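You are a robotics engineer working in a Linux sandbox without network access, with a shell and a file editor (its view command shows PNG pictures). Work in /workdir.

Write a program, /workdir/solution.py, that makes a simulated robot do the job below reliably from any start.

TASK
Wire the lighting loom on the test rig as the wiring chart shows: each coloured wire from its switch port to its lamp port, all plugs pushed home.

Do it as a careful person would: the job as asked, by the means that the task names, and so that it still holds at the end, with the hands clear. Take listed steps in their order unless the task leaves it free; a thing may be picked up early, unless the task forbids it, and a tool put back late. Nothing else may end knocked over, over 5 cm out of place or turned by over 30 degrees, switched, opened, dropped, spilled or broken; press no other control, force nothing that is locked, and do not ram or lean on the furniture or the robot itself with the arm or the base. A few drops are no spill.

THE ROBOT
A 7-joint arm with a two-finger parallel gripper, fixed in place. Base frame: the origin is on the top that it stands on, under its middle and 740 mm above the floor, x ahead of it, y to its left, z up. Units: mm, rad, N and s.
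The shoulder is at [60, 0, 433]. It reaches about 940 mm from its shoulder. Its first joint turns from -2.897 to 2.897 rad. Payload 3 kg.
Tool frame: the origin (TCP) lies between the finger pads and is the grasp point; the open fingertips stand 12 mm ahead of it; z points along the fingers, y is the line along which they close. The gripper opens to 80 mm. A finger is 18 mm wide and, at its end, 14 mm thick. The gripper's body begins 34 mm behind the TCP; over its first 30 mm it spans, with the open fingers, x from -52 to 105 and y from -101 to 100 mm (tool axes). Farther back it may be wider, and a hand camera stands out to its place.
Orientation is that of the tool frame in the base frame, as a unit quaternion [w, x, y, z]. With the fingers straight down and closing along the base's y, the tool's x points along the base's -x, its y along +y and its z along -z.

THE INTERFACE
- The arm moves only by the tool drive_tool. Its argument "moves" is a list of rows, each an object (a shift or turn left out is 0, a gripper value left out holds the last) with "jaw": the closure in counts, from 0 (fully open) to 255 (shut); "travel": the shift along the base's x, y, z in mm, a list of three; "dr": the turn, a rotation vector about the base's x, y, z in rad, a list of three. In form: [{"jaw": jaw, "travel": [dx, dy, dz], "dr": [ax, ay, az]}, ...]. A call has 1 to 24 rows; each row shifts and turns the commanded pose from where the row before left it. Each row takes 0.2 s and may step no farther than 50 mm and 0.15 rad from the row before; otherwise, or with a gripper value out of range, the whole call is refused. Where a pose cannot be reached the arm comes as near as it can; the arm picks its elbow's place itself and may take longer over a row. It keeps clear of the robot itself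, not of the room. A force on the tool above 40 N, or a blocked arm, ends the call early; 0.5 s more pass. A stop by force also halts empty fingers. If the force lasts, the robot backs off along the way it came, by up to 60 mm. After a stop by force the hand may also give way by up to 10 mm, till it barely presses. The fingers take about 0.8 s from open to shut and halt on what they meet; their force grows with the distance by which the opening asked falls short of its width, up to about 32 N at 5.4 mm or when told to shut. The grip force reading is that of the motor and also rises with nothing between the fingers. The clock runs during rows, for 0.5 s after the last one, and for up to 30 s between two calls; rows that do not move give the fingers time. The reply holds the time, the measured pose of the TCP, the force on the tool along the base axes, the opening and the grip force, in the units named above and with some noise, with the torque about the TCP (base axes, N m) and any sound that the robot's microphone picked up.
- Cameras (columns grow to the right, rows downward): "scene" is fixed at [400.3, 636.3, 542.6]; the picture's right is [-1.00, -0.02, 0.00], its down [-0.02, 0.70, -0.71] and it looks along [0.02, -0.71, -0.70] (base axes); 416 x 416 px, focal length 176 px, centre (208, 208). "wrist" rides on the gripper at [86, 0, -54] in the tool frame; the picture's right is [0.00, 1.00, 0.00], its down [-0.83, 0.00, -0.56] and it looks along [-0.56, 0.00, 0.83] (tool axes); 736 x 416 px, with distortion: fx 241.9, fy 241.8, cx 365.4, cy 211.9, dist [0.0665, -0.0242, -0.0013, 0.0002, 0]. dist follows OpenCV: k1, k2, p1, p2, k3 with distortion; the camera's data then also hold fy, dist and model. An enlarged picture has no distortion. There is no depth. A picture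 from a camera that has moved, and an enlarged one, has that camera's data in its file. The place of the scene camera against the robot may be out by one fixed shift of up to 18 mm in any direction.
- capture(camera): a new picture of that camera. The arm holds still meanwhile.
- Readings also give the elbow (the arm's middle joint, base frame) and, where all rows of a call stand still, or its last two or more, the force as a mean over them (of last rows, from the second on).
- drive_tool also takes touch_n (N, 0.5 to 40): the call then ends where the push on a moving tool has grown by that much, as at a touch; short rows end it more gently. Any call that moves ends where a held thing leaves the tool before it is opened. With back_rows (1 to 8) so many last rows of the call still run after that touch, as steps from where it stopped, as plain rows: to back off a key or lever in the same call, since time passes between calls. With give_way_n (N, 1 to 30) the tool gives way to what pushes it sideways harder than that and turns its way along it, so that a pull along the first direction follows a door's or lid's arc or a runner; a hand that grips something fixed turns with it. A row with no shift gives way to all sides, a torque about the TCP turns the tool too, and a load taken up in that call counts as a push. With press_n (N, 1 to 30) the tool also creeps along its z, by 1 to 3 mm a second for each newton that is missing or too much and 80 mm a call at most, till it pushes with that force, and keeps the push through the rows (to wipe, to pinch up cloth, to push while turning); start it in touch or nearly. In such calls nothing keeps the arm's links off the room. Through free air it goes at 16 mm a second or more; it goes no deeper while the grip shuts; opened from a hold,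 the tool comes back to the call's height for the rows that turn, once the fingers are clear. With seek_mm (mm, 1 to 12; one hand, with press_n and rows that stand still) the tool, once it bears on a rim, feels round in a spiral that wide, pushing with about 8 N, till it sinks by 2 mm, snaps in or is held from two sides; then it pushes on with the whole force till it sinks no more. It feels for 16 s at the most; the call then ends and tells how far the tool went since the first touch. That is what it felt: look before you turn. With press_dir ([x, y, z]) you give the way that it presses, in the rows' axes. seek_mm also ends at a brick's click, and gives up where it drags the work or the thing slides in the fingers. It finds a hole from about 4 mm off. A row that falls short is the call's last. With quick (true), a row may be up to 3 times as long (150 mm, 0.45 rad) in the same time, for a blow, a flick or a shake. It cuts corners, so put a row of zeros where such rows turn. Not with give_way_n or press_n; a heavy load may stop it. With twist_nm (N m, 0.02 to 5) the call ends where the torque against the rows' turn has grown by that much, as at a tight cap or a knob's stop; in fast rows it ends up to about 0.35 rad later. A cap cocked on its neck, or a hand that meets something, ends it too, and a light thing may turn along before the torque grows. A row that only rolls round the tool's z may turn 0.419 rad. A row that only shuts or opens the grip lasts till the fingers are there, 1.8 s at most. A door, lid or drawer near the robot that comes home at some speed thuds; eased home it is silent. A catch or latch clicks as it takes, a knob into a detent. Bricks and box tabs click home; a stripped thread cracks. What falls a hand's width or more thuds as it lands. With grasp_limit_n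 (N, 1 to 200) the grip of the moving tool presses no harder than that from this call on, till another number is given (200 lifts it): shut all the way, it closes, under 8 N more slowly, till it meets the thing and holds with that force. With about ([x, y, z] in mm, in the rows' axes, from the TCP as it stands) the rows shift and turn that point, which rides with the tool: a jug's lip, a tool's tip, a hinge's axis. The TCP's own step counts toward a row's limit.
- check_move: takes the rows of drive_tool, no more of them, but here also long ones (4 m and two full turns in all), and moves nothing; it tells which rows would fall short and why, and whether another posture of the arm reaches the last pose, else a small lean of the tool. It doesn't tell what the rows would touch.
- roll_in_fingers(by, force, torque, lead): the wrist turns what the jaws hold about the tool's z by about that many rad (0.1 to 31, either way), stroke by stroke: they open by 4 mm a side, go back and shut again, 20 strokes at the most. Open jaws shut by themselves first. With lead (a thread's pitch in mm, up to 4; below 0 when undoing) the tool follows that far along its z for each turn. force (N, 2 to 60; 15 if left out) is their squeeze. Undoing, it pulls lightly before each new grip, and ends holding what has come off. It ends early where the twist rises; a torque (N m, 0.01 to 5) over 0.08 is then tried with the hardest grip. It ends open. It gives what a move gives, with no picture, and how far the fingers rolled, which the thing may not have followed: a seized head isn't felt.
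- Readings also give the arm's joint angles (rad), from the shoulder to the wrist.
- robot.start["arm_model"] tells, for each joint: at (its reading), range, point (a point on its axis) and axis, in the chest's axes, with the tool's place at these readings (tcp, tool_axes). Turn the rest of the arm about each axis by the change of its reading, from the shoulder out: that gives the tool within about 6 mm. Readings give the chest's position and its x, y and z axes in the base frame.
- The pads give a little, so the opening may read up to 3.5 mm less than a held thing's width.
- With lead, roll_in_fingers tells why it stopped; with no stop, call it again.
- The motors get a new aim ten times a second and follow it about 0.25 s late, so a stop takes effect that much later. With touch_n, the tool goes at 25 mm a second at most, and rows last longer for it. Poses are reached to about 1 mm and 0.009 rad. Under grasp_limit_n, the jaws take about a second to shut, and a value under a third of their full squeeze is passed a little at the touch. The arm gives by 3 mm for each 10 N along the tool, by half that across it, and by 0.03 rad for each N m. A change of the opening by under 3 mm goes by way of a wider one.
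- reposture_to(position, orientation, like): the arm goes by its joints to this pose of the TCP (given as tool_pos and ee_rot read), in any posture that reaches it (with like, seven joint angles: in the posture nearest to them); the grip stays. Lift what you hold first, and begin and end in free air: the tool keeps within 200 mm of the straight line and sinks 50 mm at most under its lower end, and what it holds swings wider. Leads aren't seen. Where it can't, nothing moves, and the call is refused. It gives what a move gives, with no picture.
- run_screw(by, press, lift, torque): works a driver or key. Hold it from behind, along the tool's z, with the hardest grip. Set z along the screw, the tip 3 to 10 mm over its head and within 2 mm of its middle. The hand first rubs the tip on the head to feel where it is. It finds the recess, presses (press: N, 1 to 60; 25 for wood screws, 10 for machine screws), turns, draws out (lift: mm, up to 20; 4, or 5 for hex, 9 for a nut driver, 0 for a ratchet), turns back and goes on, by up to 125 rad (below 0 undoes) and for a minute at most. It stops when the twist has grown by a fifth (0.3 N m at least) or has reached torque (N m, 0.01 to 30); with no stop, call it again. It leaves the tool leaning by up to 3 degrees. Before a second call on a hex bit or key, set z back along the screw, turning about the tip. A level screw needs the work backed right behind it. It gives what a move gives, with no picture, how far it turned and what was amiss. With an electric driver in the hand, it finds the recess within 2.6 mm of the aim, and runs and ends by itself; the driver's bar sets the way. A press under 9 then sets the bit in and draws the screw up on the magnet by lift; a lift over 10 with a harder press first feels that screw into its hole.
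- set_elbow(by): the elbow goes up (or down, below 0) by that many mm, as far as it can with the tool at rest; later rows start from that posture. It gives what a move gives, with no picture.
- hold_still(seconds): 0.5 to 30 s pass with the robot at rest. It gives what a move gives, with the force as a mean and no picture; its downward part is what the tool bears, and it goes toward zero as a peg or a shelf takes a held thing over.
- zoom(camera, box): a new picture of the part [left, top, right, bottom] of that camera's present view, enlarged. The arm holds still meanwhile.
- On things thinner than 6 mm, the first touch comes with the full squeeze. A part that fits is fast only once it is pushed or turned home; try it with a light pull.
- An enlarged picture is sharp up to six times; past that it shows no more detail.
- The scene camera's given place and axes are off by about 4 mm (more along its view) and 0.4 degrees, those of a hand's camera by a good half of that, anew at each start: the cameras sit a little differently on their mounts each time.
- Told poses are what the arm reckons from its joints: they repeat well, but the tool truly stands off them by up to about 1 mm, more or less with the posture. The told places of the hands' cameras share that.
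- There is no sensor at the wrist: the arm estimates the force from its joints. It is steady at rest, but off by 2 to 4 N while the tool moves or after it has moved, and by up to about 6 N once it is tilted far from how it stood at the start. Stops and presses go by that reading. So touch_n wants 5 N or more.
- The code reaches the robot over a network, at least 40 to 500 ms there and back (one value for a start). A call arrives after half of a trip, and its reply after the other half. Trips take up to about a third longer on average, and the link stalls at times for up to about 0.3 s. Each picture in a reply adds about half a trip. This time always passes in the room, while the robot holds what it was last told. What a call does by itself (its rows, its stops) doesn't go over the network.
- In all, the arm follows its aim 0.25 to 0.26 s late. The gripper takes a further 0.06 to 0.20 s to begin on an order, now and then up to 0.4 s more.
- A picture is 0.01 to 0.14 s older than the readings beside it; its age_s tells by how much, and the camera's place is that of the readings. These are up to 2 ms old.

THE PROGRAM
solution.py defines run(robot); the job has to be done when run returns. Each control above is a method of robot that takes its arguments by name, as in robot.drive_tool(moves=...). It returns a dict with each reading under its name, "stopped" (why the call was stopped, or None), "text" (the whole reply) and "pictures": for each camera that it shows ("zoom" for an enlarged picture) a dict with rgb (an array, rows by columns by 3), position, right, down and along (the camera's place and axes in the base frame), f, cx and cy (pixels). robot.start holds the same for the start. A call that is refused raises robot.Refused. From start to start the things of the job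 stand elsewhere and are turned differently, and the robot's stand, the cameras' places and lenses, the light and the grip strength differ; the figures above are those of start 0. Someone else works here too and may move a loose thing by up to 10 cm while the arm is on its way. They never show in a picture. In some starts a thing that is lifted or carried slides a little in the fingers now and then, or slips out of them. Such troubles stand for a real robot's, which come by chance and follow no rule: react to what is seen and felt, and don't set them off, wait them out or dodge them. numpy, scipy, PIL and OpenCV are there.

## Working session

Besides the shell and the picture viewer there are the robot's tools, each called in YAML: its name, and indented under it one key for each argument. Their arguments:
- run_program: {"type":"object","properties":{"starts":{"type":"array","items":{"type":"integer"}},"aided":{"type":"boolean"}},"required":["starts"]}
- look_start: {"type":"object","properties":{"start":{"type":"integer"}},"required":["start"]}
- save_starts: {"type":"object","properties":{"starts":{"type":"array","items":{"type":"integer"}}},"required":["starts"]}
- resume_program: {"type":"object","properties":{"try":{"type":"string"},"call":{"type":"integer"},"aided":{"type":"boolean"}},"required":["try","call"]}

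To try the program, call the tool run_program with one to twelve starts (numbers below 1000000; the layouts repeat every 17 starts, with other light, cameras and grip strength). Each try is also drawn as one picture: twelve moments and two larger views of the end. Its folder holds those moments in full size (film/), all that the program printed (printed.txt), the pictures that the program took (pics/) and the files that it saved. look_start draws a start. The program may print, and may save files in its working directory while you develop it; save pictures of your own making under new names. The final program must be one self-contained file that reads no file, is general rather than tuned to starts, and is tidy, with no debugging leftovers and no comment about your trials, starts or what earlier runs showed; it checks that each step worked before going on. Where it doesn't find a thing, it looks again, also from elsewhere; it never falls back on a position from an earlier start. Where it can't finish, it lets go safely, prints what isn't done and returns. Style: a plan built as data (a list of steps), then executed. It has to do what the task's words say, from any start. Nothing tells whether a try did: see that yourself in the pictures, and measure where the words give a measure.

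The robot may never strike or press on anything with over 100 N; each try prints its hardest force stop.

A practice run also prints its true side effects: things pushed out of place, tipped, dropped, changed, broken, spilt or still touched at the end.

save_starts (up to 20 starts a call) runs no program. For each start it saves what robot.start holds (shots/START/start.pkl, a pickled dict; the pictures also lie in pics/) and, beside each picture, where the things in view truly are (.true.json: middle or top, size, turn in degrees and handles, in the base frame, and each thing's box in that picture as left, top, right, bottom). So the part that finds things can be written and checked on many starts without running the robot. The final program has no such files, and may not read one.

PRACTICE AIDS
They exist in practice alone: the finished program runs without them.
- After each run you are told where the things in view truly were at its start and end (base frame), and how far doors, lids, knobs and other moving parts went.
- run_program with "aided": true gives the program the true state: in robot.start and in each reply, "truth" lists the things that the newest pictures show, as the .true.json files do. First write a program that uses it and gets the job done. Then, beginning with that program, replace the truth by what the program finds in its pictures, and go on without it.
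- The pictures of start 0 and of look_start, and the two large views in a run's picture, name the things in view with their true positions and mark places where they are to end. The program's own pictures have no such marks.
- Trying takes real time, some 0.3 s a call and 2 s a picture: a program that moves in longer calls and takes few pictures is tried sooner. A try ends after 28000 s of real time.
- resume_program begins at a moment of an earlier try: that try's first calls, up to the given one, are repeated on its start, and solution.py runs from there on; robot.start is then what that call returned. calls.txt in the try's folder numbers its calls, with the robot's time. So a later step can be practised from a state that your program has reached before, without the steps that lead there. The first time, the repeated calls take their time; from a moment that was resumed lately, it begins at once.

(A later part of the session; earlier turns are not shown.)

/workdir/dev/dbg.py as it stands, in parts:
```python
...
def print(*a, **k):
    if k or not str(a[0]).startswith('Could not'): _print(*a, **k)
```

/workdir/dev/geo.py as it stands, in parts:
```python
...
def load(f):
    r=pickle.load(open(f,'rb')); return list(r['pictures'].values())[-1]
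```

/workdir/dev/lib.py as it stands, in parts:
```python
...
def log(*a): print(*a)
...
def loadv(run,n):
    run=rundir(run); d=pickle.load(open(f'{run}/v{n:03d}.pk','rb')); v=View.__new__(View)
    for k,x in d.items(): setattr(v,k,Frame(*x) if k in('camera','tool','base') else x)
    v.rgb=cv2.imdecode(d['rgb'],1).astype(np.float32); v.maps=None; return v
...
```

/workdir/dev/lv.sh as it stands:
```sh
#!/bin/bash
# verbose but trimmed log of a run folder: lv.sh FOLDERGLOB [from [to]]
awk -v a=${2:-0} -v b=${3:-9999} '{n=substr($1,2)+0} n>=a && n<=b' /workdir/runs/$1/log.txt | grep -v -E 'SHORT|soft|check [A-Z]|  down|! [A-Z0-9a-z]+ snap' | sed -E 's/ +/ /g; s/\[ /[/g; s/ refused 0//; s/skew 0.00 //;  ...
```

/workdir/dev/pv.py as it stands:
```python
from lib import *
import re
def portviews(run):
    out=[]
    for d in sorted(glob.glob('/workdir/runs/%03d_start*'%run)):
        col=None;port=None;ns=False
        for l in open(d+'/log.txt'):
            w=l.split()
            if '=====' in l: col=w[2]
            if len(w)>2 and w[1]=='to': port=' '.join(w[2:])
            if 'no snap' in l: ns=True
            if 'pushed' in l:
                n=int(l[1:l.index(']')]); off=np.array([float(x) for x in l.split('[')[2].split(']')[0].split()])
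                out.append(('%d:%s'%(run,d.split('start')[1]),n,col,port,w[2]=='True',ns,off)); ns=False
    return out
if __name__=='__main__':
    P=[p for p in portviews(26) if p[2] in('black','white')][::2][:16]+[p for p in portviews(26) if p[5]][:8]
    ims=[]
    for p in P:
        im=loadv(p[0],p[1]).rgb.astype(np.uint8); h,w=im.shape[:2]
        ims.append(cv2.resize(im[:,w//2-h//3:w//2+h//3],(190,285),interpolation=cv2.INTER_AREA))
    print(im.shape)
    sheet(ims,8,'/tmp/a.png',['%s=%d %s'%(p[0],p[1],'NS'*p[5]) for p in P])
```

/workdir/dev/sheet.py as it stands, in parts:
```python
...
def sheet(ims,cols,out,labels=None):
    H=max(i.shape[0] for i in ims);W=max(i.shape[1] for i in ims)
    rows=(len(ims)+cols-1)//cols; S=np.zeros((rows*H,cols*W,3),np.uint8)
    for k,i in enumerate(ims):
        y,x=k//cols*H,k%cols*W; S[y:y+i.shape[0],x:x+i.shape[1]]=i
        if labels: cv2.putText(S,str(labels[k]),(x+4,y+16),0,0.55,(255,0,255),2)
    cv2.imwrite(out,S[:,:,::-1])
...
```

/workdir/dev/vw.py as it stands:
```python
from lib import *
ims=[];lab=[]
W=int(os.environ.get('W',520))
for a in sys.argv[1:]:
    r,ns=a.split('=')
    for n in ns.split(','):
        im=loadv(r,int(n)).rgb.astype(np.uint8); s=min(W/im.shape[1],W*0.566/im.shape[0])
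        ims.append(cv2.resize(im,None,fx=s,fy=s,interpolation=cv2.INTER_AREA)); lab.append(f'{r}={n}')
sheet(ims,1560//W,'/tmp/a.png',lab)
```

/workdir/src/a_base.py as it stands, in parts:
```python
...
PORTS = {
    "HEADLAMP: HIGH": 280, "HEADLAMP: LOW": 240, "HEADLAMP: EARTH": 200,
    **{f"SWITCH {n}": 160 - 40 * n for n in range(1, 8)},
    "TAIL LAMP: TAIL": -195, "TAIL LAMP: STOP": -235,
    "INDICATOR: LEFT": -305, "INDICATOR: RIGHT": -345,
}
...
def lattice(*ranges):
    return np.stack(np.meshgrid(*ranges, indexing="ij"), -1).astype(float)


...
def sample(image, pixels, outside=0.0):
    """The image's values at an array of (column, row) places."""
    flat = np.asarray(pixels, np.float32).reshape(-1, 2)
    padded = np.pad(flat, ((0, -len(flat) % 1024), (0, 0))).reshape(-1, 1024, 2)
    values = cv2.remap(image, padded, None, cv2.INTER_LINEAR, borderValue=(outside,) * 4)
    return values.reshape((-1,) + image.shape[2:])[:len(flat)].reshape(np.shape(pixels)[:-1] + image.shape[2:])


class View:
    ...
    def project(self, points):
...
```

View /tmp/b.png

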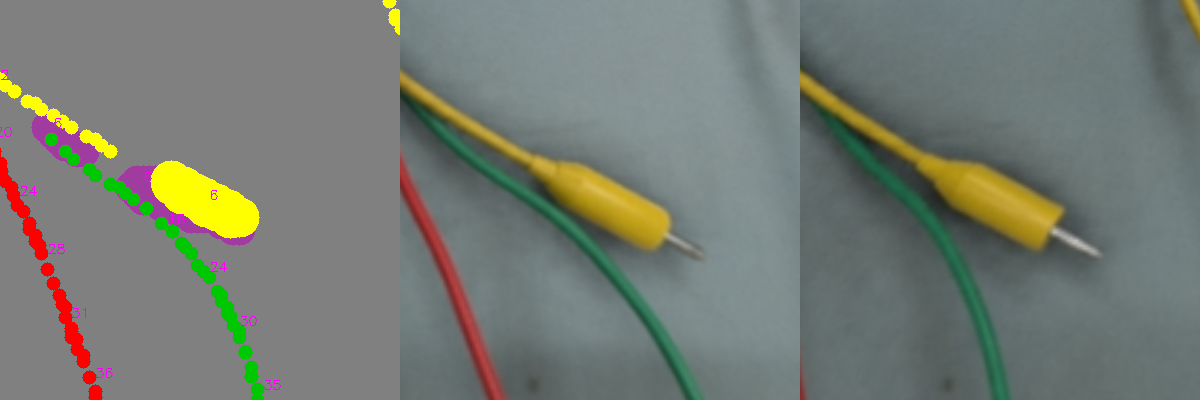

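View /tmp/a.png

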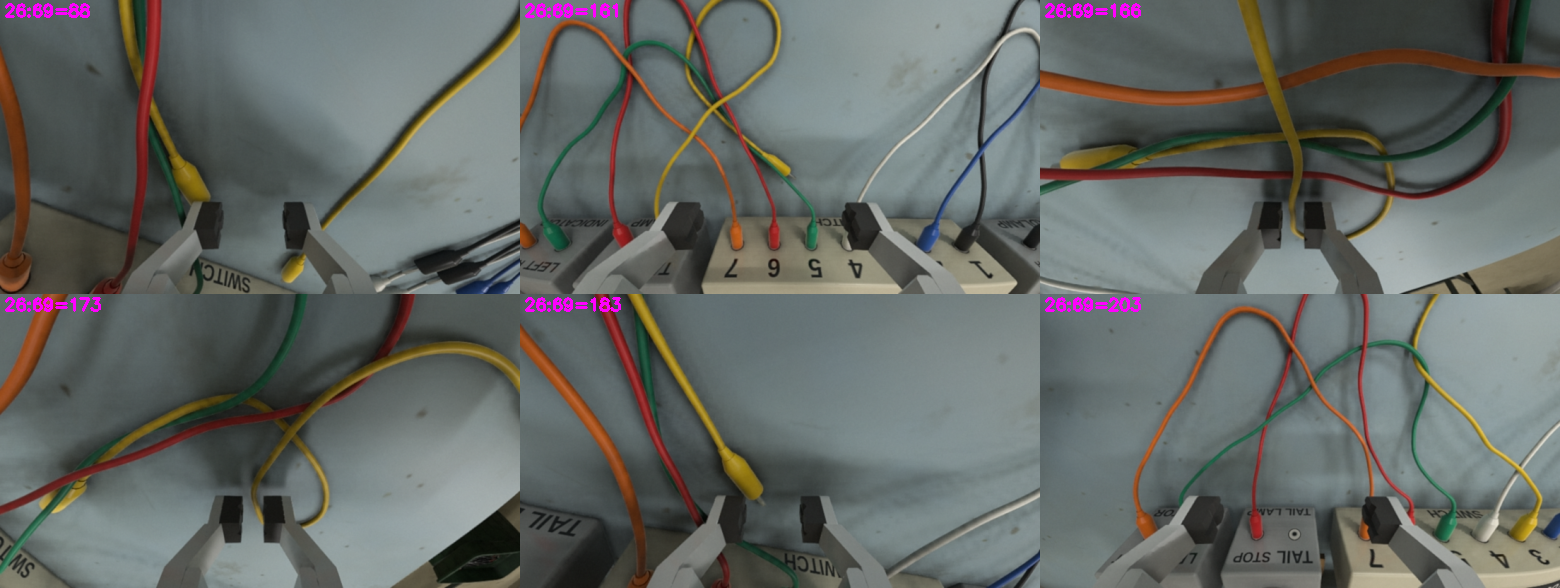

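```bash
cd /workdir/dev; python3 vw.py 26:69=205,206,213,216,220,222; cd ..; dev/lv.sh '026_start72' 96 230 | grep -v -E "pushed|  to |shut 10" | cut -c1-110 | head -90
```

```text
[96] inspect gre(-198,-151,5.6 h-50 p0.03)
[96] grip leaning cost 0.8 [-21 -0 8.5] skew 0.15 lean 0.10 23.6 None 
[97] to INDICATOR: LEFT
[97] roll -0.3 [0.8 0.5 -0.5 3 -0.1 -0 1.2]
[98] ===== orange
[101] inspect ora(-89,-331,4.4 h16 p0.01) ora(-101,-290,4.6 h16 p0.03)
[101] grip upright cost 5.5 [-18 0 10.5] lean -0.50 20.0 None 
[103] regrip 0.93 -7.75 ora(-92,-184,2.6 h5 p-0.01)
[103] LAID ora(-90,-184,5.5 h-0 p0.00) [-109.7 -184.2 18.7]
[106] inspect ora(-98,-184,6.6 h7 p0.06)
[109] grip shallow cost 7.2 [-18 -0 10.8] skew 0.30 lean 0.00 27.2 [4 -4 0] 
[110] recheck -1.0 0.55 0.27
[110] ! TOUCH5 None [-115.4 -186.2 23.1] [1.6 -0.4 0.2]
[110] TROUBLE a finger came down on something
[110] ===== orange
[113] inspect ora(-100,-200,6.1 h7 p0.03)
[116] grip wire cost 8.4 [-122 -3.6 6.8] skew 0.08 lean 0.00 12 None 
[117] shut 1.5
[117] LAID ora(-143,-207,5.5 h9 p0.00) [-263.9 -225.8 17.3]
[120] inspect ora(-92,-335,6.5 h-14 p-0.02) ora(-143,-206,6.9 h7 p0.02)
[120] grip shallow cost 5.3 [-18 0 10.8] lean 0.00 16.0 None 
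[121] shut 9.9
[122] regrip 0.93 7.6 ora(-149,-86,6.6 h19 p-0.13)
[122] LAID ora(-149,-92,5.5 h0 p0.00) [-168.6 -92.3 19.1]
[125] inspect ora(-149,-79,6.8 h34 p-0.02) ora(-151,-81,14.7 h20 p-0.53)
[125] grip leaning cost 1.9 [-24.8 -0 6.5] lean 0.00 16.0 None 
[126] recheck -1.0 0.0 0.0
[126] shut 0.0
[126] TROUBLE the orange plug
[126] ===== orange
[129] inspect ora(-149,-79,6.9 h34 p-0.02)
[132] grip wire cost 7.8 [-70 -1.1 6.8] skew 0.07 lean 0.00 12 None 
[133] shut 1.5
[133] LAID ora(-210,-111,5.5 h27 p0.00) [-272.6 -143.1 17 ]
[136] inspect ora(-212,-104,6.4 h45 p0.01) ora(-214,-106,14.9 h28 p-0.59)
[136] grip leaning cost 0.8 [-25.2 -0 6.2] lean 0.00 20.0 None 
[137] recheck -1.0 0.0 0.0
[137] shut 0.0
[137] TROUBLE the orange plug
[137] ===== orange
[140] inspect ora(-212,-104,6.1 h45 p0.00) ora(-215,-106,16.8 h29 p-0.57)
[140] grip leaning cost 2.9 [-25.1 -0 6.3] lean 0.00 20.0 [-8 12 0] 
[141] recheck 0.93 -2.94 0.09
[141] shut 0.0
[141] TROUBLE the orange plug
[141] ===== orange
[144] inspect ora(-212,-104,6.7 h45 p0.00) ora(-213,-106,13.2 h31 p-0.52)
[144] grip upright cost 5.5 [-21.7 0 6.5] lean 0.00 20.0 None 
[145] recheck 0.94 -2.79 0.14
[145] shut 0.0
[145] TROUBLE the orange plug
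[145] ===== orange
[148] inspect ora(-209,-103,6.6 h45 p0.01) ora(-211,-106,14.6 h27 p-0.61)
[151] grip shallow cost 6.1 [-24 -0 8.6] lean 0.00 20.0 None 
[152] recheck -1.0 0.0 0.0
[152] shut 0.0
[152] TROUBLE the orange plug
[152] ===== orange
[155] inspect ora(-209,-103,5.8 h45 p0.00) ora(-211,-105,14.4 h27 p-0.61)
[158] grip leaning cost 0.8 [-25.3 0 6.1] lean 0.00 20.0 None 
[159] recheck -1.0 0.0 0.0
[159] shut 0.0
[159] TROUBLE the orange plug
[165] ===== orange
[168] inspect ora(-210,-103,5.9 h45 p0.01) ora(-213,-104,19.0 h29 p-0.56)
[171] grip wire cost 7.5 [-53.4 -0.1 6.8] skew 0.03 lean 0.00 12 None 
[172] shut 1.3
[172] LAID ora(-247,-139,5.5 h44 p0.00) [-284.9 -176.8 16.3]
[175] inspect ora(-247,-137,6.4 h52 p0.05)
[178] inspect ora(-247,-137,6.9 h51 p0.00)
[178] grip leaning cost 0.0 [-21 -0 8.5] lean 0.10 20.0 None 
[179] to INDICATOR: RIGHT
[179] roll -0.3 [0.8 0.5 -0.6 3 -0.2 -0.1 1.2]
[180] ===== orange
[185] survey ora(-61,-354,6.9 h17 p0.09)
[188] inspect ora(-60,-354,6.5 h16 p0.07)
[191] grip wire cost 16.9 [-60.4 2.4 9.6] skew 0.14 lean -0.50 12 None refused 6 
[192] ! FORCE1 40N None [-117.8 -368.7 15.3] [-0.1 1 -1.1]
[192] shut 0.4
[192] TROUBLE the orange plug
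[192] ===== orange
[195] inspect ora(-57,-356,6.5 h16 p0.07)
[198] grip wire cost 22.8 [-54.9 2 9.6] skew 0.23 lean -0.50 12 None refused 30 
[199] shut 0.9
[199] LAID ora(-61,-358,5.5 h24 p0.00) [-111.1 -380.2 20.3]
[202] inspect ora(-56,-373,5.2 h8 p-0.06)
[205] grip wire cost 12.3 [-50.4 0.4 9.6] skew 0.05 lean -0.50 12 None refused 22 
[206] shut 1.3
[206] LAID ora(-156,-288,5.5 h-41 p0.00) [-193.7 -255.3 19.2]
[207] STRAIGHTEN [-0.1 0.4 0.5 2.9 1.7 -0 -0.5]
```

View /tmp/a.png

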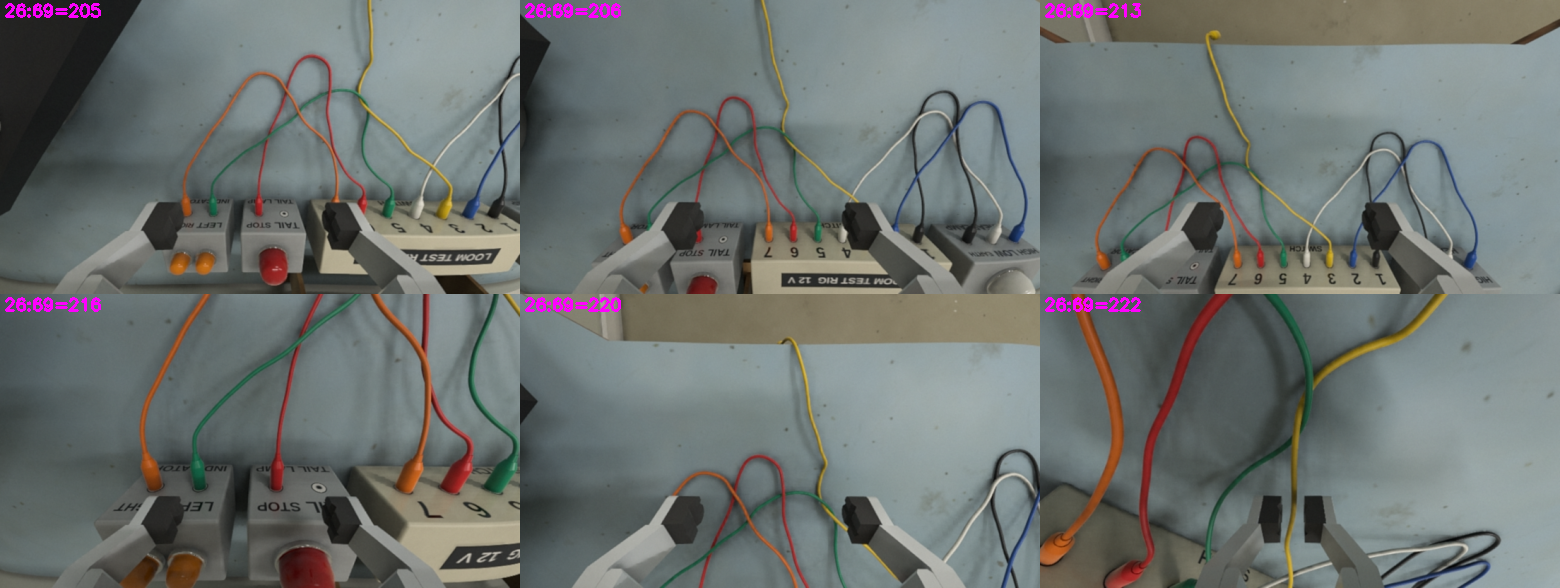

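```bash
cd /workdir; for a in "72 191 192" "73 29 37" "83 159 166"; do set -- $a; awk -v a=$2 -v b=$3 '{n=substr($1,2)+0} n>=a && n<=b' runs/026_start$1/log.txt | sed -E 's/ +/ /g' | cut -c1-140; echo; done; cd dev; python3 vw.py 26:72=187,192 26:73=31,33,34,35 26:83=161,166,167
```

```text
[191] grip wire cost 16.9 [-60.4 2.4 9.6] skew 0.14 lean -0.50 12 None refused 6 
[192] down [ 0.8 -0.2 0.3] [-0.1 -0.6 0.2]
[192] ! FORCE1 40N None [-117.8 -368.7 15.3] [-0.1 1. -1.1]
[192] soft 2.6 [ 0. 0.7 -0.9]
[192] shut 0.4 [ 1.1 -0.1 0.3] [ 0.4 0.8 -0.3]
[192] TROUBLE lead the orange wire from SWITCH 7 to INDICATOR: RIGHT the fingers missed the orange plug
[192] ===== orange 1134.3 [-0.4 0.4 0.3 3. 0.6 0.2 -0.1]

[29] ! None snap [-22.1 -80.1 50. ] [-16.8 -3.4 0.9]
[29] SHORT [-15.9 -80. 50. ] [-22.1 -80.1 50. ] [ 0.3 0.8 -0.4 2.4 0.4 0. 1.1] [-16.8 -3.4 0.9] []
[29] pushed True [-0.7 -0.1 0. ] [-16.8 -3.4 0.9] 10.1
[29] SHORT [-31.5 -79.9 82.5] [-24.7 -79.9 82.6] [ 0.4 0.7 -0.5 2.5 0.4 0.1 1.1] [-0.9 -0.2 -1. ] []
[29] ===== red 152.8 [ 0.4 0.7 -0.5 2.5 0.4 0.1 1.1]
[32] inspect red(-134,-111,6.0 h-3 p0.01)
[32] grip shallow cost 6.6 [-18. -0. 10.8] skew 0.00 lean 0.00 20.0 None refused 0 
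[33] down [ 0.4 0.1 -0.3] [-0.2 0.1 1.3]
[33] soft 12.6 [-0. 0.6 0.7]
[33] shut 10.6 [0.8 0.4 0.1] [0.8 0.7 0.6]
[33] ! FORCE8 65N pop [-138.4 -158.6 31.4] [3.7 6.2 5.1]
[33] ! TOUCH6 None [-138.1 -158.7 24.9] [ 6. 3.9 -0.4]
[33] SHORT [-140.8 -158.8 18.6] [-142.8 -159. 23.6] [ 0.5 0.8 -0.3 2.6 0.7 -0.1 1.2] [ 0.5 0.2 15.1] []
[34] regrip -1.0 -0.97 red(-122,-169,3.9 h-4 p-0.12)
[34] LAID red(-121,-159,5.5 h-1 p0.00) [-142.8 -158.6 24.5]
[34] SHORT [-142.8 -159. 80. ] [-142. -161.2 74.8] [ 0.7 0.6 -0.4 2.7 0.8 -0. 1.2] [-0. 0.3 -1. ] []
[37] inspect red(-116,-183,6.4 h-22 p-0.06)

[159] regrip -1.0 28.04 blu(-58,194,10.8 h-1 p-0.23)
[159] LAID blu(-60,194,5.5 h-0 p0.00) [-80.9 193.5 18.4]
[159] TROUBLE lead the blue wire from SWITCH 2 to HEADLAMP: HIGH no good grip was had on the blue plug
[159] ===== blue 979.0 [ 0.8 1. -0.4 1.7 0.1 0.5 1.3]
[162] inspect blu(-55,189,9.3 h-22 p-0.28)
[165] grip wire cost 13.6 [-55.8 -55. -6.2] skew 2.36 lean 0.35 12 [ 0. -8. 0.] refused 0 
[166] wire slip [-2.1 -0.9 0. ]
[166] down [ 0.4 -0.2 0.3] [-0.2 -0.5 0.6]
[166] soft 2.3 [-0.2 -0.2 0.5]
[166] shut 2.3 [ 0.3 -0.3 0. ] [-0.5 0.1 0.5]
[166] ! FORCE16 46N None [-198.1 173.7 33.8] [ 6.7 -8.2 0.3]
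[166] LAID blu(-112,178,5.5 h6 p0.00) [-189.8 169.3 22.2]
```

View /tmp/a.png

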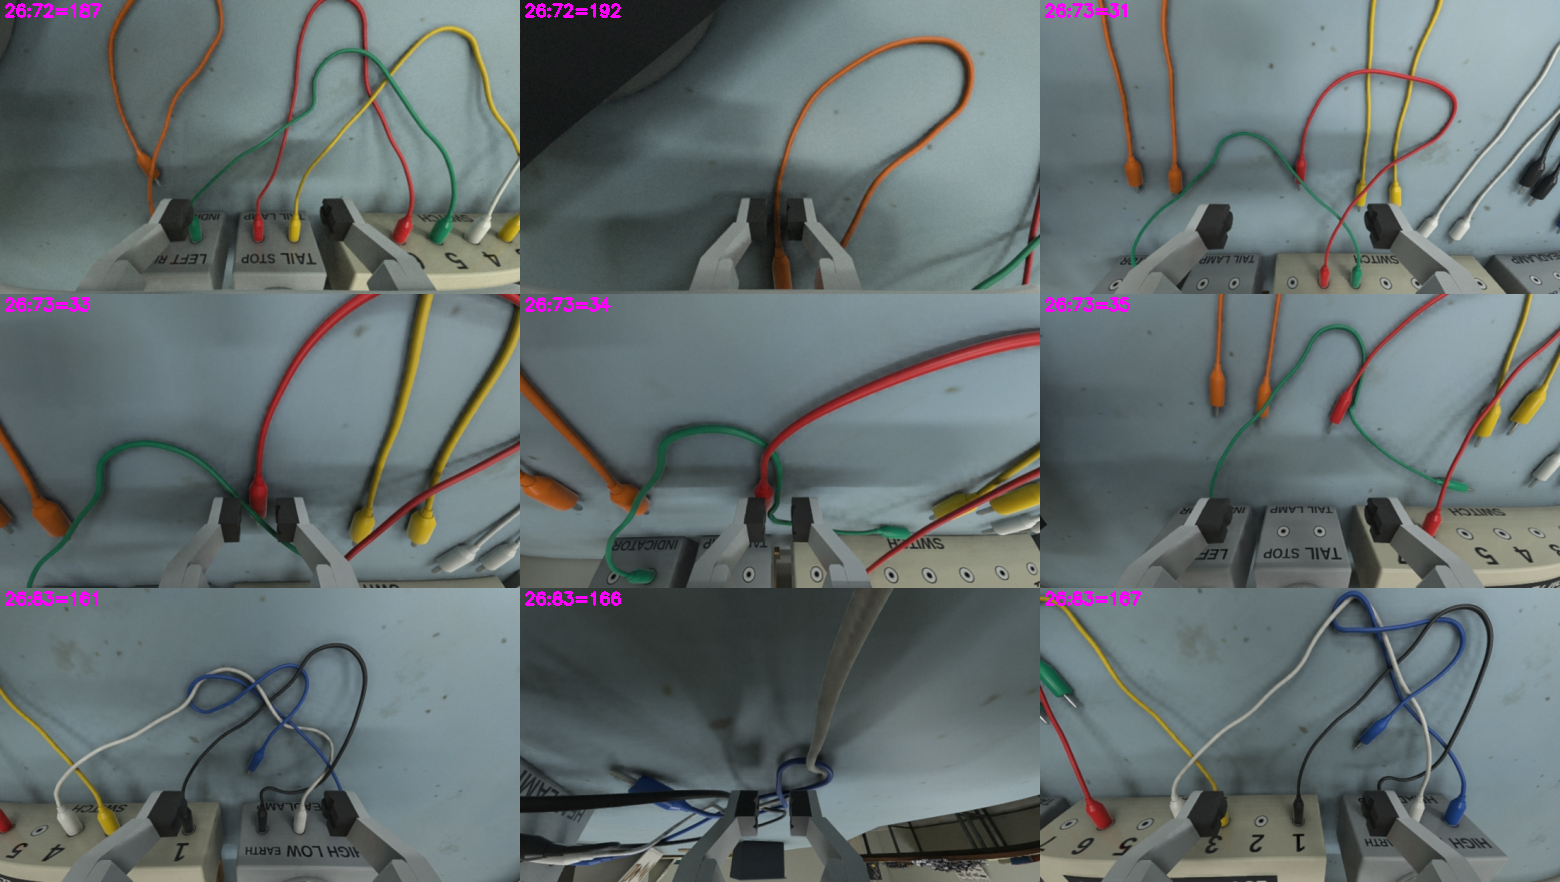

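```bash
cd /workdir; grep -n -A14 "def port_is_open" src/c_ports.py; cat > /tmp/st.py <<'E'
import glob,re
from collections import Counter
C=Counter(); K=Counter()
for d in sorted(glob.glob('/workdir/runs/0[12]*_start*')):
    if int(d[14:17])<18: continue
    L=open(d+'/log.txt').read().split('\n')
    for i,l in enumerate(L):
        if ' check ' in l and 'recheck' not in l:
            x=float(l.split('[')[2].split()[0]); lk=float(re.search(r'(-?[\d.]+) \[',l[6:])[1])
            K[round(x)]+=1
            if x<-1.9: print(d[14:],l)
        if re.search(' grip (leaning|upright|shallow)',l):
            seg=[]
            for m in L[i+1:i+22]:
                if '=====' in m or 'inspect' in m: break
                seg.append(m)
            s=[float(m.split()[2]) for m in seg if ' soft ' in m or ' shut ' in m]
            if len(s)>1:
                C[(round(s[0]*2)/2)]+=1
                if s[0]>11.6: print(d[14:],l.split()[0],l.split()[2],re.search(r'skew \S+',l)[0],s[:2],[k for k in('pop','FORCE','pushed True','no snap','SHAKE','LAID') if k in ' '.join(seg)])
print(sorted(C.items())); print(sorted(K.items()))
E
python3 /tmp/st.py | cut -c1-200; cd dev; W=780 python3 vw.py 26:78=81,107
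```

```text
37:def port_is_open(view, port):
38-    """Whether the port shows with no plug in it and no wire across it."""
39-    return port_scores(view, port_place(port), 3, strip=slice(12, -12)).max() > 0.68
40-
41-
42-def find_ports(view, reach):
43-    """The pixels of the empty ports that the picture shows large enough, by name."""
44-    pixels = {}
45-    for name, y in PORTS.items():
46-        place = np.array([0, y, PORT_Z])
47-        cross = view.project(place + [[0, 0, 0], [0, 1, 0], [0, 0, 1]])
48-        if view.inside(cross).all() and np.linalg.svd(cross[1:] - cross[0])[1][1] > 0.7:
49-            found = find_port(view, place, reach)
50-            if found is not None:
51-                pixels[name] = view.project(found)
018_start19 [108] leaning skew 0.00 [12.6, 11.2] ['LAID']
018_start19 [131] check SWITCH 5 0.91 [-2.   0.1 -0. ] [0.31, 0.28]
018_start19 [145] leaning skew 0.00 [13.2, 10.1] ['pop', 'no snap', 'SHAKE', 'LAID']
018_start19 [159] check SWITCH 5 0.9 [-2.6  0.4  0.4] [0.25, 0.3]
018_start30 [94] check SWITCH 5 0.9 [-2.2 -0.1 -0.2] [0.27, 0.25]
019_start35 [93] leaning skew 0.45 [12.2, 10.2] ['pushed True']
019_start49 [58] leaning skew 0.30 [21.8, 20.8] ['LAID']
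019_start49 [145] shallow skew 0.45 [21.8, 20.8] ['LAID']
019_start49 [149] shallow skew 0.15 [21.8, 20.8] ['LAID']
020_start52 [143] check SWITCH 7 0.91 [-2.   0.4  1. ] [0.34, 0.44]
020_start52 [237] check SWITCH 7 0.9 [-2.   0.   0.6] [0.31, 0.43]
020_start53 [100] leaning skew 0.70 [19.2, 10.4] ['LAID']
020_start53 [170] check SWITCH 5 0.89 [-2.5  0.   0.5] [0.29, 0.29]
020_start53 [286] check SWITCH 5 0.89 [-2.3  0.2  0.4] [0.29, 0.28]
020_start53 [347] check SWITCH 5 0.89 [-2.  -0.  -0.1] [0.28, 0.3]
023_start52 [77] leaning skew 0.45 [12.1, 10.4] ['pop', 'pushed True', 'no snap']
026_start73 [32] shallow skew 0.00 [12.6, 10.6] ['pop', 'FORCE', 'LAID']
026_start78 [109] check SWITCH 2 0.9 [-3.5  0.5  0.5] [0.28, 0.27]
026_start83 [189] leaning skew 0.00 [12.1, 11.3] ['LAID']
026_start83 [196] leaning skew 0.00 [12.9, 11.3] ['LAID']
026_start83 [203] leaning skew 0.00 [14.0, 13.3] ['LAID']
026_start83 [253] check SWITCH 4 0.87 [-2.3  0.5 -0.1] [0.26, 0.17]
026_start83 [265] check SWITCH 4 0.87 [-2.1  0.3 -0.1] [0.25, 0.19]
[(0.0, 11), (2.5, 2), (3.0, 1), (5.0, 1), (10.0, 20), (10.5, 384), (11.0, 205), (11.5, 17), (12.0, 3), (12.5, 2), (13.0, 2), (14.0, 1), (19.0, 1), (22.0, 3)]
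[(-4, 1), (-3, 1), (-2, 16), (-1, 109), (0, 332), (1, 138), (2, 76), (3, 76), (4, 22), (5, 4), (8, 2), (9, 2), (12, 6), (13, 2), (17, 1), (20, 1)]
```

View /tmp/a.png

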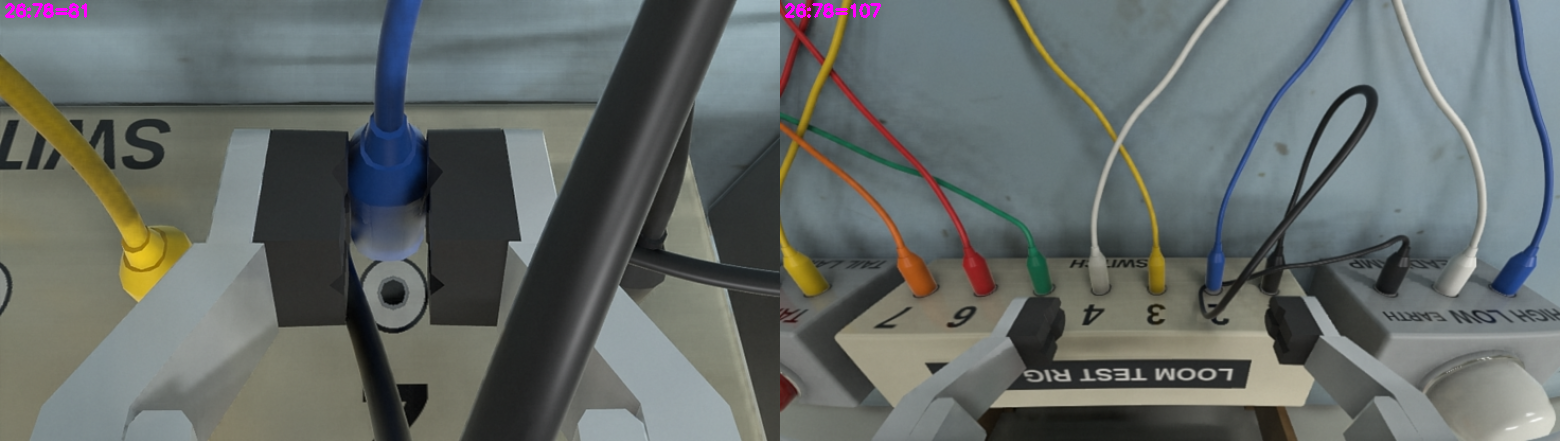

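```bash
cd /workdir/dev; cat > /tmp/q.py <<'E'
import sys; sys.path.insert(0,'/workdir/dev')
from pv import *
P=[p for r in (18,19,20,26) for p in portviews(r) if p[4]]
print(sorted(Counter(round(p[6][0]*2)/2 for p in P if not p[5]).items()))
for p in P:
    if p[6][0]<-1.7 or p[5] or (p[0],p[3]) in (('18:19','SWITCH 5'),('18:30','SWITCH 5'),('20:52','SWITCH 7'),('20:53','SWITCH 5'),('26:83','SWITCH 4')): print(p)
ims=[];lab=[]
for r,n,port in (('18:19',159,'SWITCH 5'),('18:30',94,'SWITCH 5'),('20:52',143,'SWITCH 7'),('20:53',170,'SWITCH 5'),('26:83',253,'SWITCH 4'),('26:78',109,'SWITCH 2')):
    st=np.arange(-240,300,96); k=np.abs(st-PORTS[port]).argmin(); v=loadv(r,n-5+k)
    g=lattice(np.arange(-50,20,1/6),PORTS[port]+np.arange(-42,42,1/6),[40])[:,:,0]
    im=sample(v.rgb,v.project(g)).astype(np.uint8).copy(); im[300,::4]=255; im[300-6*25,::4]=255; ims.append(im); lab.append(r)
sheet(ims,3,'/tmp/a.png',lab)
E
python3 /tmp/q.py
```

```text
[(-10.5, 2), (-10.0, 1), (-9.5, 2), (-9.0, 1), (-8.0, 1), (-7.0, 3), (-6.5, 1), (-6.0, 2), (-5.5, 1), (-5.0, 2), (-4.5, 2), (-4.0, 3), (-3.5, 5), (-3.0, 6), (-2.5, 7), (-2.0, 11), (-1.5, 15), (-1.0, 35), (-0.5, 50), (0.0, 149), (0.5, 116), (1.0, 37), (1.5, 12), (2.0, 4), (2.5, 2)]
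('18:18', 52, 'yellow', None, True, False, array([-5.7,  0.3, -0.7]))
('18:18', 183, 'green', None, True, False, array([-2.1, -0. , -0.2]))
('18:20', 39, 'white', None, True, False, array([-9.4,  0.9, -0.1]))
('18:20', 81, 'green', None, True, False, array([-1.9,  0.3, -0.2]))
('18:21', 67, 'blue', None, True, False, array([-2.5, -0.1, -0.8]))
('18:25', 34, 'yellow', None, True, False, array([-2.2,  1. , -0.2]))
('18:25', 74, 'blue', None, True, False, array([-3.3,  1.5, -0.2]))
('18:25', 132, 'orange', None, True, False, array([-6.9,  0.9, -0.2]))
('18:28', 34, 'blue', None, True, False, array([-2.9, -0.3, -0.1]))
('18:29', 45, 'black', None, True, True, array([-0.7, -0.6, -0.6]))
('18:29', 110, 'orange', None, True, False, array([-5.8, -0.7, -0.1]))
('18:29', 115, 'orange', None, True, False, array([-1.9, -0.9, -0. ]))
('18:30', 29, 'blue', None, True, True, array([ 0.7, -0.3, -0.3]))
('18:30', 34, 'blue', None, True, False, array([-2.4, -0.5, -0.1]))
('18:30', 78, 'green', None, True, False, array([-4.8, -0.5, -0.1]))
('18:32', 24, 'black', None, True, False, array([-9.7,  0.7, -0.5]))
('19:35', 95, 'yellow', None, True, False, array([-4.2, -0.2, -1.1]))
('19:44', 73, 'orange', None, True, False, array([-3.2, -0.2, -0.7]))
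('19:47', 53, 'blue', None, True, False, array([-3.4,  0.7, -0.1]))
('19:49', 19, 'red', None, True, False, array([-1.9,  0.1, -0.4]))
('19:49', 100, 'black', None, True, False, array([-4. ,  0. , -0.7]))
('19:49', 108, 'white', None, True, False, array([-4.2,  0.6, -0.1]))
('20:52', 137, 'blue', None, True, False, array([-4.9, -0.2, -0.2]))
('20:52', 184, 'green', None, True, False, array([-8.9, -0.4, -0. ]))
('20:54', 90, 'green', None, True, False, array([-5.8, -0.8,  0.4]))
('20:55', 49, 'blue', None, True, False, array([-7. ,  0.3, -0.7]))
('20:55', 89, 'green', None, True, False, array([-3.4,  0.2, -0.1]))
('20:58', 62, 'green', None, True, False, array([-1.8, -0.2, -0.6]))
('20:59', 38, 'green', None, True, False, array([-7.9, -0.7, -0.2]))
('20:62', 34, 'blue', None, True, False, array([-2.4,  0.7, -0.1]))
('20:62', 115, 'white', None, True, False, array([-2.3,  0.7, -0.1]))
('20:66', 24, 'black', None, True, False, array([-10.4,   0.4,   0.4]))
('20:66', 58, 'white', None, True, False, array([-7. ,  0.1, -0.1]))
('26:69', 150, 'blue', 'SWITCH 2', True, False, array([-3.5,  0.2, -0.3]))
('26:69', 235, 'yellow', 'TAIL LAMP: TAIL', True, False, array([-3. , -0.5, -0.4]))
('26:70', 74, 'red', 'SWITCH 6', True, False, array([-2.4, -0.9, -0.5]))
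('26:70', 109, 'orange', 'SWITCH 7', True, False, array([-1.8, -0.8, -0.4]))
('26:71', 24, 'black', 'HEADLAMP: EARTH', True, False, array([-2.2,  0.9, -0.1]))
('26:71', 39, 'white', 'HEADLAMP: LOW', True, False, array([-10.7,   0.9,   0.1]))
('26:71', 49, 'blue', 'SWITCH 2', True, False, array([-3.1,  0.9, -0.3]))
('26:71', 89, 'green', 'INDICATOR: LEFT', True, True, array([-4. ,  0.7, -0.5]))
('26:71', 94, 'red', 'SWITCH 6', True, False, array([-4.7,  0.6, -0.2]))
('26:71', 99, 'red', 'TAIL LAMP: STOP', True, False, array([-10.1,   0.7,  -0.4]))
('26:71', 109, 'orange', 'SWITCH 7', True, False, array([-3.7,  0.8, -0.3]))
('26:72', 71, 'red', 'SWITCH 6', True, False, array([-6.3,  0.4, -0.1]))
('26:73', 43, 'red', 'TAIL LAMP: STOP', True, False, array([-2.2, -0.4, -0.8]))
('26:76', 74, 'green', 'INDICATOR: LEFT', True, False, array([-2.7,  0.2, -0.7]))
('26:76', 166, 'blue', 'HEADLAMP: HIGH', True, False, array([-2.3,  0.9,  0. ]))
('26:78', 54, 'red', 'TAIL LAMP: STOP', True, False, array([-2. ,  0.9,  0. ]))
('26:78', 69, 'blue', 'HEADLAMP: HIGH', True, True, array([4.7, 0.9, 0.1]))
('26:78', 81, 'blue', 'SWITCH 2', True, True, array([ 6.9,  0.5, -0.3]))
('26:78', 91, 'white', 'HEADLAMP: LOW', True, False, array([-1.9,  0.9, -0.1]))
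('26:83', 24, 'black', 'SWITCH 1', True, False, array([-4.7,  0.5, -1.1]))
('26:83', 56, 'white', 'SWITCH 4', True, False, array([-0.2,  0. , -0. ]))
('26:83', 65, 'white', 'HEADLAMP: LOW', True, False, array([-3.2,  0.8, -0.5]))
('26:83', 85, 'blue', 'HEADLAMP: HIGH', True, True, array([-0.3,  0.8, -0.5]))
('26:83', 247, 'green', 'INDICATOR: LEFT', True, False, array([-2.8,  0.4, -0.6]))
```

View /tmp/a.png

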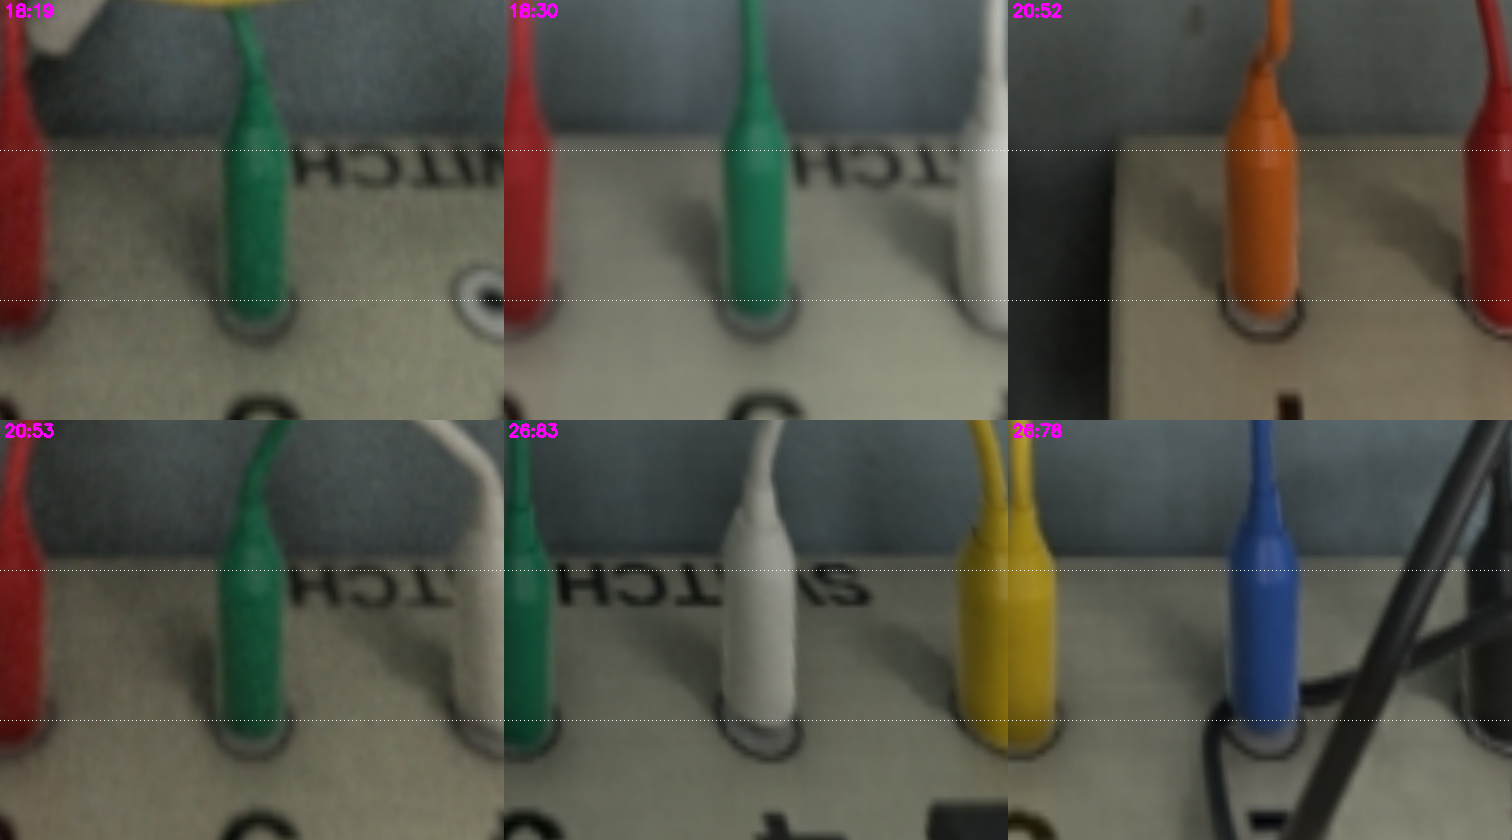

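```bash
cd /workdir; ls shots | head -3; python3 - <<'E'
import json,glob
f=sorted(glob.glob('/workdir/shots/0/pics/*scene*.true.json'))[0]
d=json.load(open(f)); 
for t in (d if isinstance(d,list) else d.get('things',d)): print(str(t)[:170])
E
sed -n 1,20p src/f_chart.py; sed -n 1,36p src/c_ports.py; cat dev/ed.py; cat dev/order.py | head -30
```

```text
0
1
10
{'name': 'blue wire', 'centre': [653.0, 375.0, 2.0], 'corners': [[579.0, 431.0, 2.0], [562.0, 405.0, 2.0], [739.0, 308.0, 6.0], [758.0, 345.0, 6.0]], 'top_z': 6.0, 'box':
{'name': 'blue bullet plug', 'centre': [781.0, 334.0, 6.0], 'size': [11.0, 11.0, 45.0], 'yaw': -117.0, 'tilt': 90, 'foot_top_z': [0.0, 11.0], 'box': [100, 255, 111, 261]}
{'name': 'blue bullet plug', 'centre': [762.0, 296.0, 6.0], 'size': [11.0, 11.0, 45.0], 'yaw': -117.0, 'tilt': 90, 'foot_top_z': [0.0, 11.0], 'box': [110, 246, 120, 252]}
{'name': 'black wire', 'centre': [591.0, 307.0, 2.0], 'corners': [[537.0, 382.0, 2.0], [514.0, 358.0, 2.0], [654.0, 217.0, 6.0], [683.0, 248.0, 6.0]], 'top_z': 6.0, 'box'
{'name': 'black bullet plug', 'centre': [701.0, 230.0, 6.0], 'size': [11.0, 11.0, 45.0], 'yaw': -134.0, 'tilt': 90, 'foot_top_z': [0.0, 11.0]}
{'name': 'black bullet plug', 'centre': [672.0, 200.0, 6.0], 'size': [11.0, 11.0, 45.0], 'yaw': -134.0, 'tilt': 90, 'foot_top_z': [0.0, 11.0]}
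{'name': 'white wire', 'centre': [517.0, 280.0, 2.0], 'corners': [[459.0, 353.0, 2.0], [550.0, 176.0, 6.0], [587.0, 196.0, 6.0], [489.0, 368.0, 2.0]], 'top_z': 6.0, 'box'
{'name': 'white bullet plug', 'centre': [599.0, 173.0, 6.0], 'size': [11.0, 11.0, 45.0], 'yaw': -152.0, 'tilt': 90, 'foot_top_z': [0.0, 11.0]}
{'name': 'white bullet plug', 'centre': [562.0, 153.0, 6.0], 'size': [11.0, 11.0, 45.0], 'yaw': -152.0, 'tilt': 90, 'foot_top_z': [0.0, 11.0]}
{'name': 'yellow wire', 'centre': [445.0, 197.0, 2.0], 'corners': [[372.0, 253.0, 2.0], [502.0, 105.0, 6.0], [533.0, 133.0, 6.0], [399.0, 274.0, 2.0]], 'top_z': 6.0, 'box
{'name': 'yellow bullet plug', 'centre': [551.0, 114.0, 6.0], 'size': [11.0, 11.0, 45.0], 'yaw': -137.0, 'tilt': 90, 'foot_top_z': [0.0, 11.0]}
{'name': 'yellow bullet plug', 'centre': [520.0, 86.0, 6.0], 'size': [11.0, 11.0, 45.0], 'yaw': -137.0, 'tilt': 90, 'foot_top_z': [0.0, 11.0]}
{'name': 'green wire', 'centre': [344.0, 152.0, 2.0], 'corners': [[280.0, 218.0, 2.0], [260.0, 191.0, 2.0], [420.0, 72.0, 6.0], [444.0, 106.0, 6.0]], 'top_z': 6.0, 'box':
{'name': 'green bullet plug', 'centre': [465.0, 91.0, 6.0], 'size': [11.0, 11.0, 45.0], 'yaw': -125.0, 'tilt': 90, 'foot_top_z': [0.0, 11.0]}
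{'name': 'green bullet plug', 'centre': [440.0, 57.0, 6.0], 'size': [11.0, 11.0, 45.0], 'yaw': -125.0, 'tilt': 90, 'foot_top_z': [0.0, 11.0]}
{'name': 'red wire', 'centre': [319.0, 69.0, 3.0], 'corners': [[258.0, 139.0, 2.0], [236.0, 116.0, 4.0], [387.0, -16.0, 6.0], [415.0, 14.0, 6.0]], 'top_z': 6.0, 'box': [2
# ---------------------------------------------------------------- reading the chart

LAMP_PORTS = [name for name in PORTS if not name.startswith("SWITCH")]
LETTER_WIDTHS = {"I ": 10, ":": 12, "FLT": 22, "EPS": 24, "ACDHNR": 26, "GO": 28, "M": 30, "W": 34}


def on_chart(y, z):
    """Points of the board that leans behind the rig."""
    y, z = np.meshgrid(y, z)
    return np.stack([64 + 0.32 * z, y, z], -1)


def cropped(ink, size):
    rows, columns = np.nonzero(ink > 0.45 * ink.max())
    part = ink[rows.min():rows.max() + 1, columns.min():columns.max() + 1]
    return cv2.resize(part, size, interpolation=cv2.INTER_AREA)


def lettering(text):
    """The text in bold capitals."""
# ---------------------------------------------------------------- the ports

def port_pattern(scale):
    """A port as seen from the front: hole, chamfer, bright ring, dark outline, panel."""
    reach = np.arange(-7.5, 7.6, scale)
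    radius = np.linalg.norm(lattice(reach, reach), axis=-1)
    shade = np.interp(radius, [2.0, 2.4, 3.0, 3.4, 5.7, 6.1, 6.5, 6.9], [0.15, 0.55, 0.55, 1, 1, 0.2, 0.2, 0.8])
    return cv2.GaussianBlur(shade.astype(np.float32), (0, 0), 0.3 / scale)


def peak(scores):
    """The place of the highest score, to a fraction of a cell."""
    index = np.array(np.unravel_index(scores.argmax(), scores.shape))
    place = index.astype(float)
    for axis, step in enumerate(np.eye(scores.ndim, dtype=int)):
        if 0 < index[axis] < scores.shape[axis] - 1:
            low, top, high = (scores[tuple(index + k * step)] for k in (-1, 0, 1))
            place[axis] += 0.5 * (high - low) / (2 * top - low - high + 1e-9)
    return place


def port_scores(view, place, reach, scale=0.25, strip=slice(None)):
    """How much the panel looks like an empty port, or an upright strip of one, on a grid round the place."""
    span = np.arange(-reach - 7.5, reach + 7.6, scale)
    patch = sample(view.rgb.mean(-1), view.project(place + lattice([0], span, span)[0]))
    return cv2.matchTemplate(patch[strip], port_pattern(scale)[strip], cv2.TM_CCOEFF_NORMED)


def find_port(view, place, reach, scale=0.25):
    """Where an empty port near the place shows on the panel, or None."""
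    scores = port_scores(view, place, reach, scale)
    found = place + np.r_[0, peak(scores) * scale - reach]
    rim = found + lattice([0], [-4, 4], [-4, 4])
    return found if scores.max() > 0.62 and view.shows(rim).all() else None


def sub(p,*pairs):
    p='/workdir/src/'+p
    s=open(p).read()
    for a,b in pairs:
        assert s.count(a)==1,(p,a,s.count(a))
        s=s.replace(a,b)
    open(p,'w').write(s)

def between(p,a,b,new):
    p='/workdir/src/'+p; s=open(p).read(); i=s.index(a); j=s.index(b,i) if b else len(s)
    open(p,'w').write(s[:i]+new+s[j:])
from kin import *
A=pickle.load(open('allplugs.pk','rb'))
CH={'black':('SWITCH 1','HEADLAMP: EARTH'),'blue':('SWITCH 2','HEADLAMP: HIGH'),'yellow':('SWITCH 3','TAIL LAMP: TAIL'),'white':('SWITCH 4','HEADLAMP: LOW'),'green':('SWITCH 5','INDICATOR: LEFT'),'red':('SWITCH 6','TAIL LAMP: STOP'),'orange':('SWITCH 7','INDICATOR: RIGHT')}
class R: pass
def fitter(i):
    r=R(); r.start=pickle.load(open(f'/workdir/shots/{i%17}/start.pkl','rb')); f=Fitter(r); f.arm.rig=RIGS[i%17]; f.chart=CH; return f
if __name__=='__main__':
  for i in range(17):
    f=fitter(i)
    for p in A[i]: f.loose[p[0]].append(Plug(*p))
    print(i,' '.join('%s%s'%(s.arguments[0][:3],s.arguments[1][-1] if 'SW' in s.arguments[1] else 'L') for s in wiring_plan(f)[:-1]))
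```

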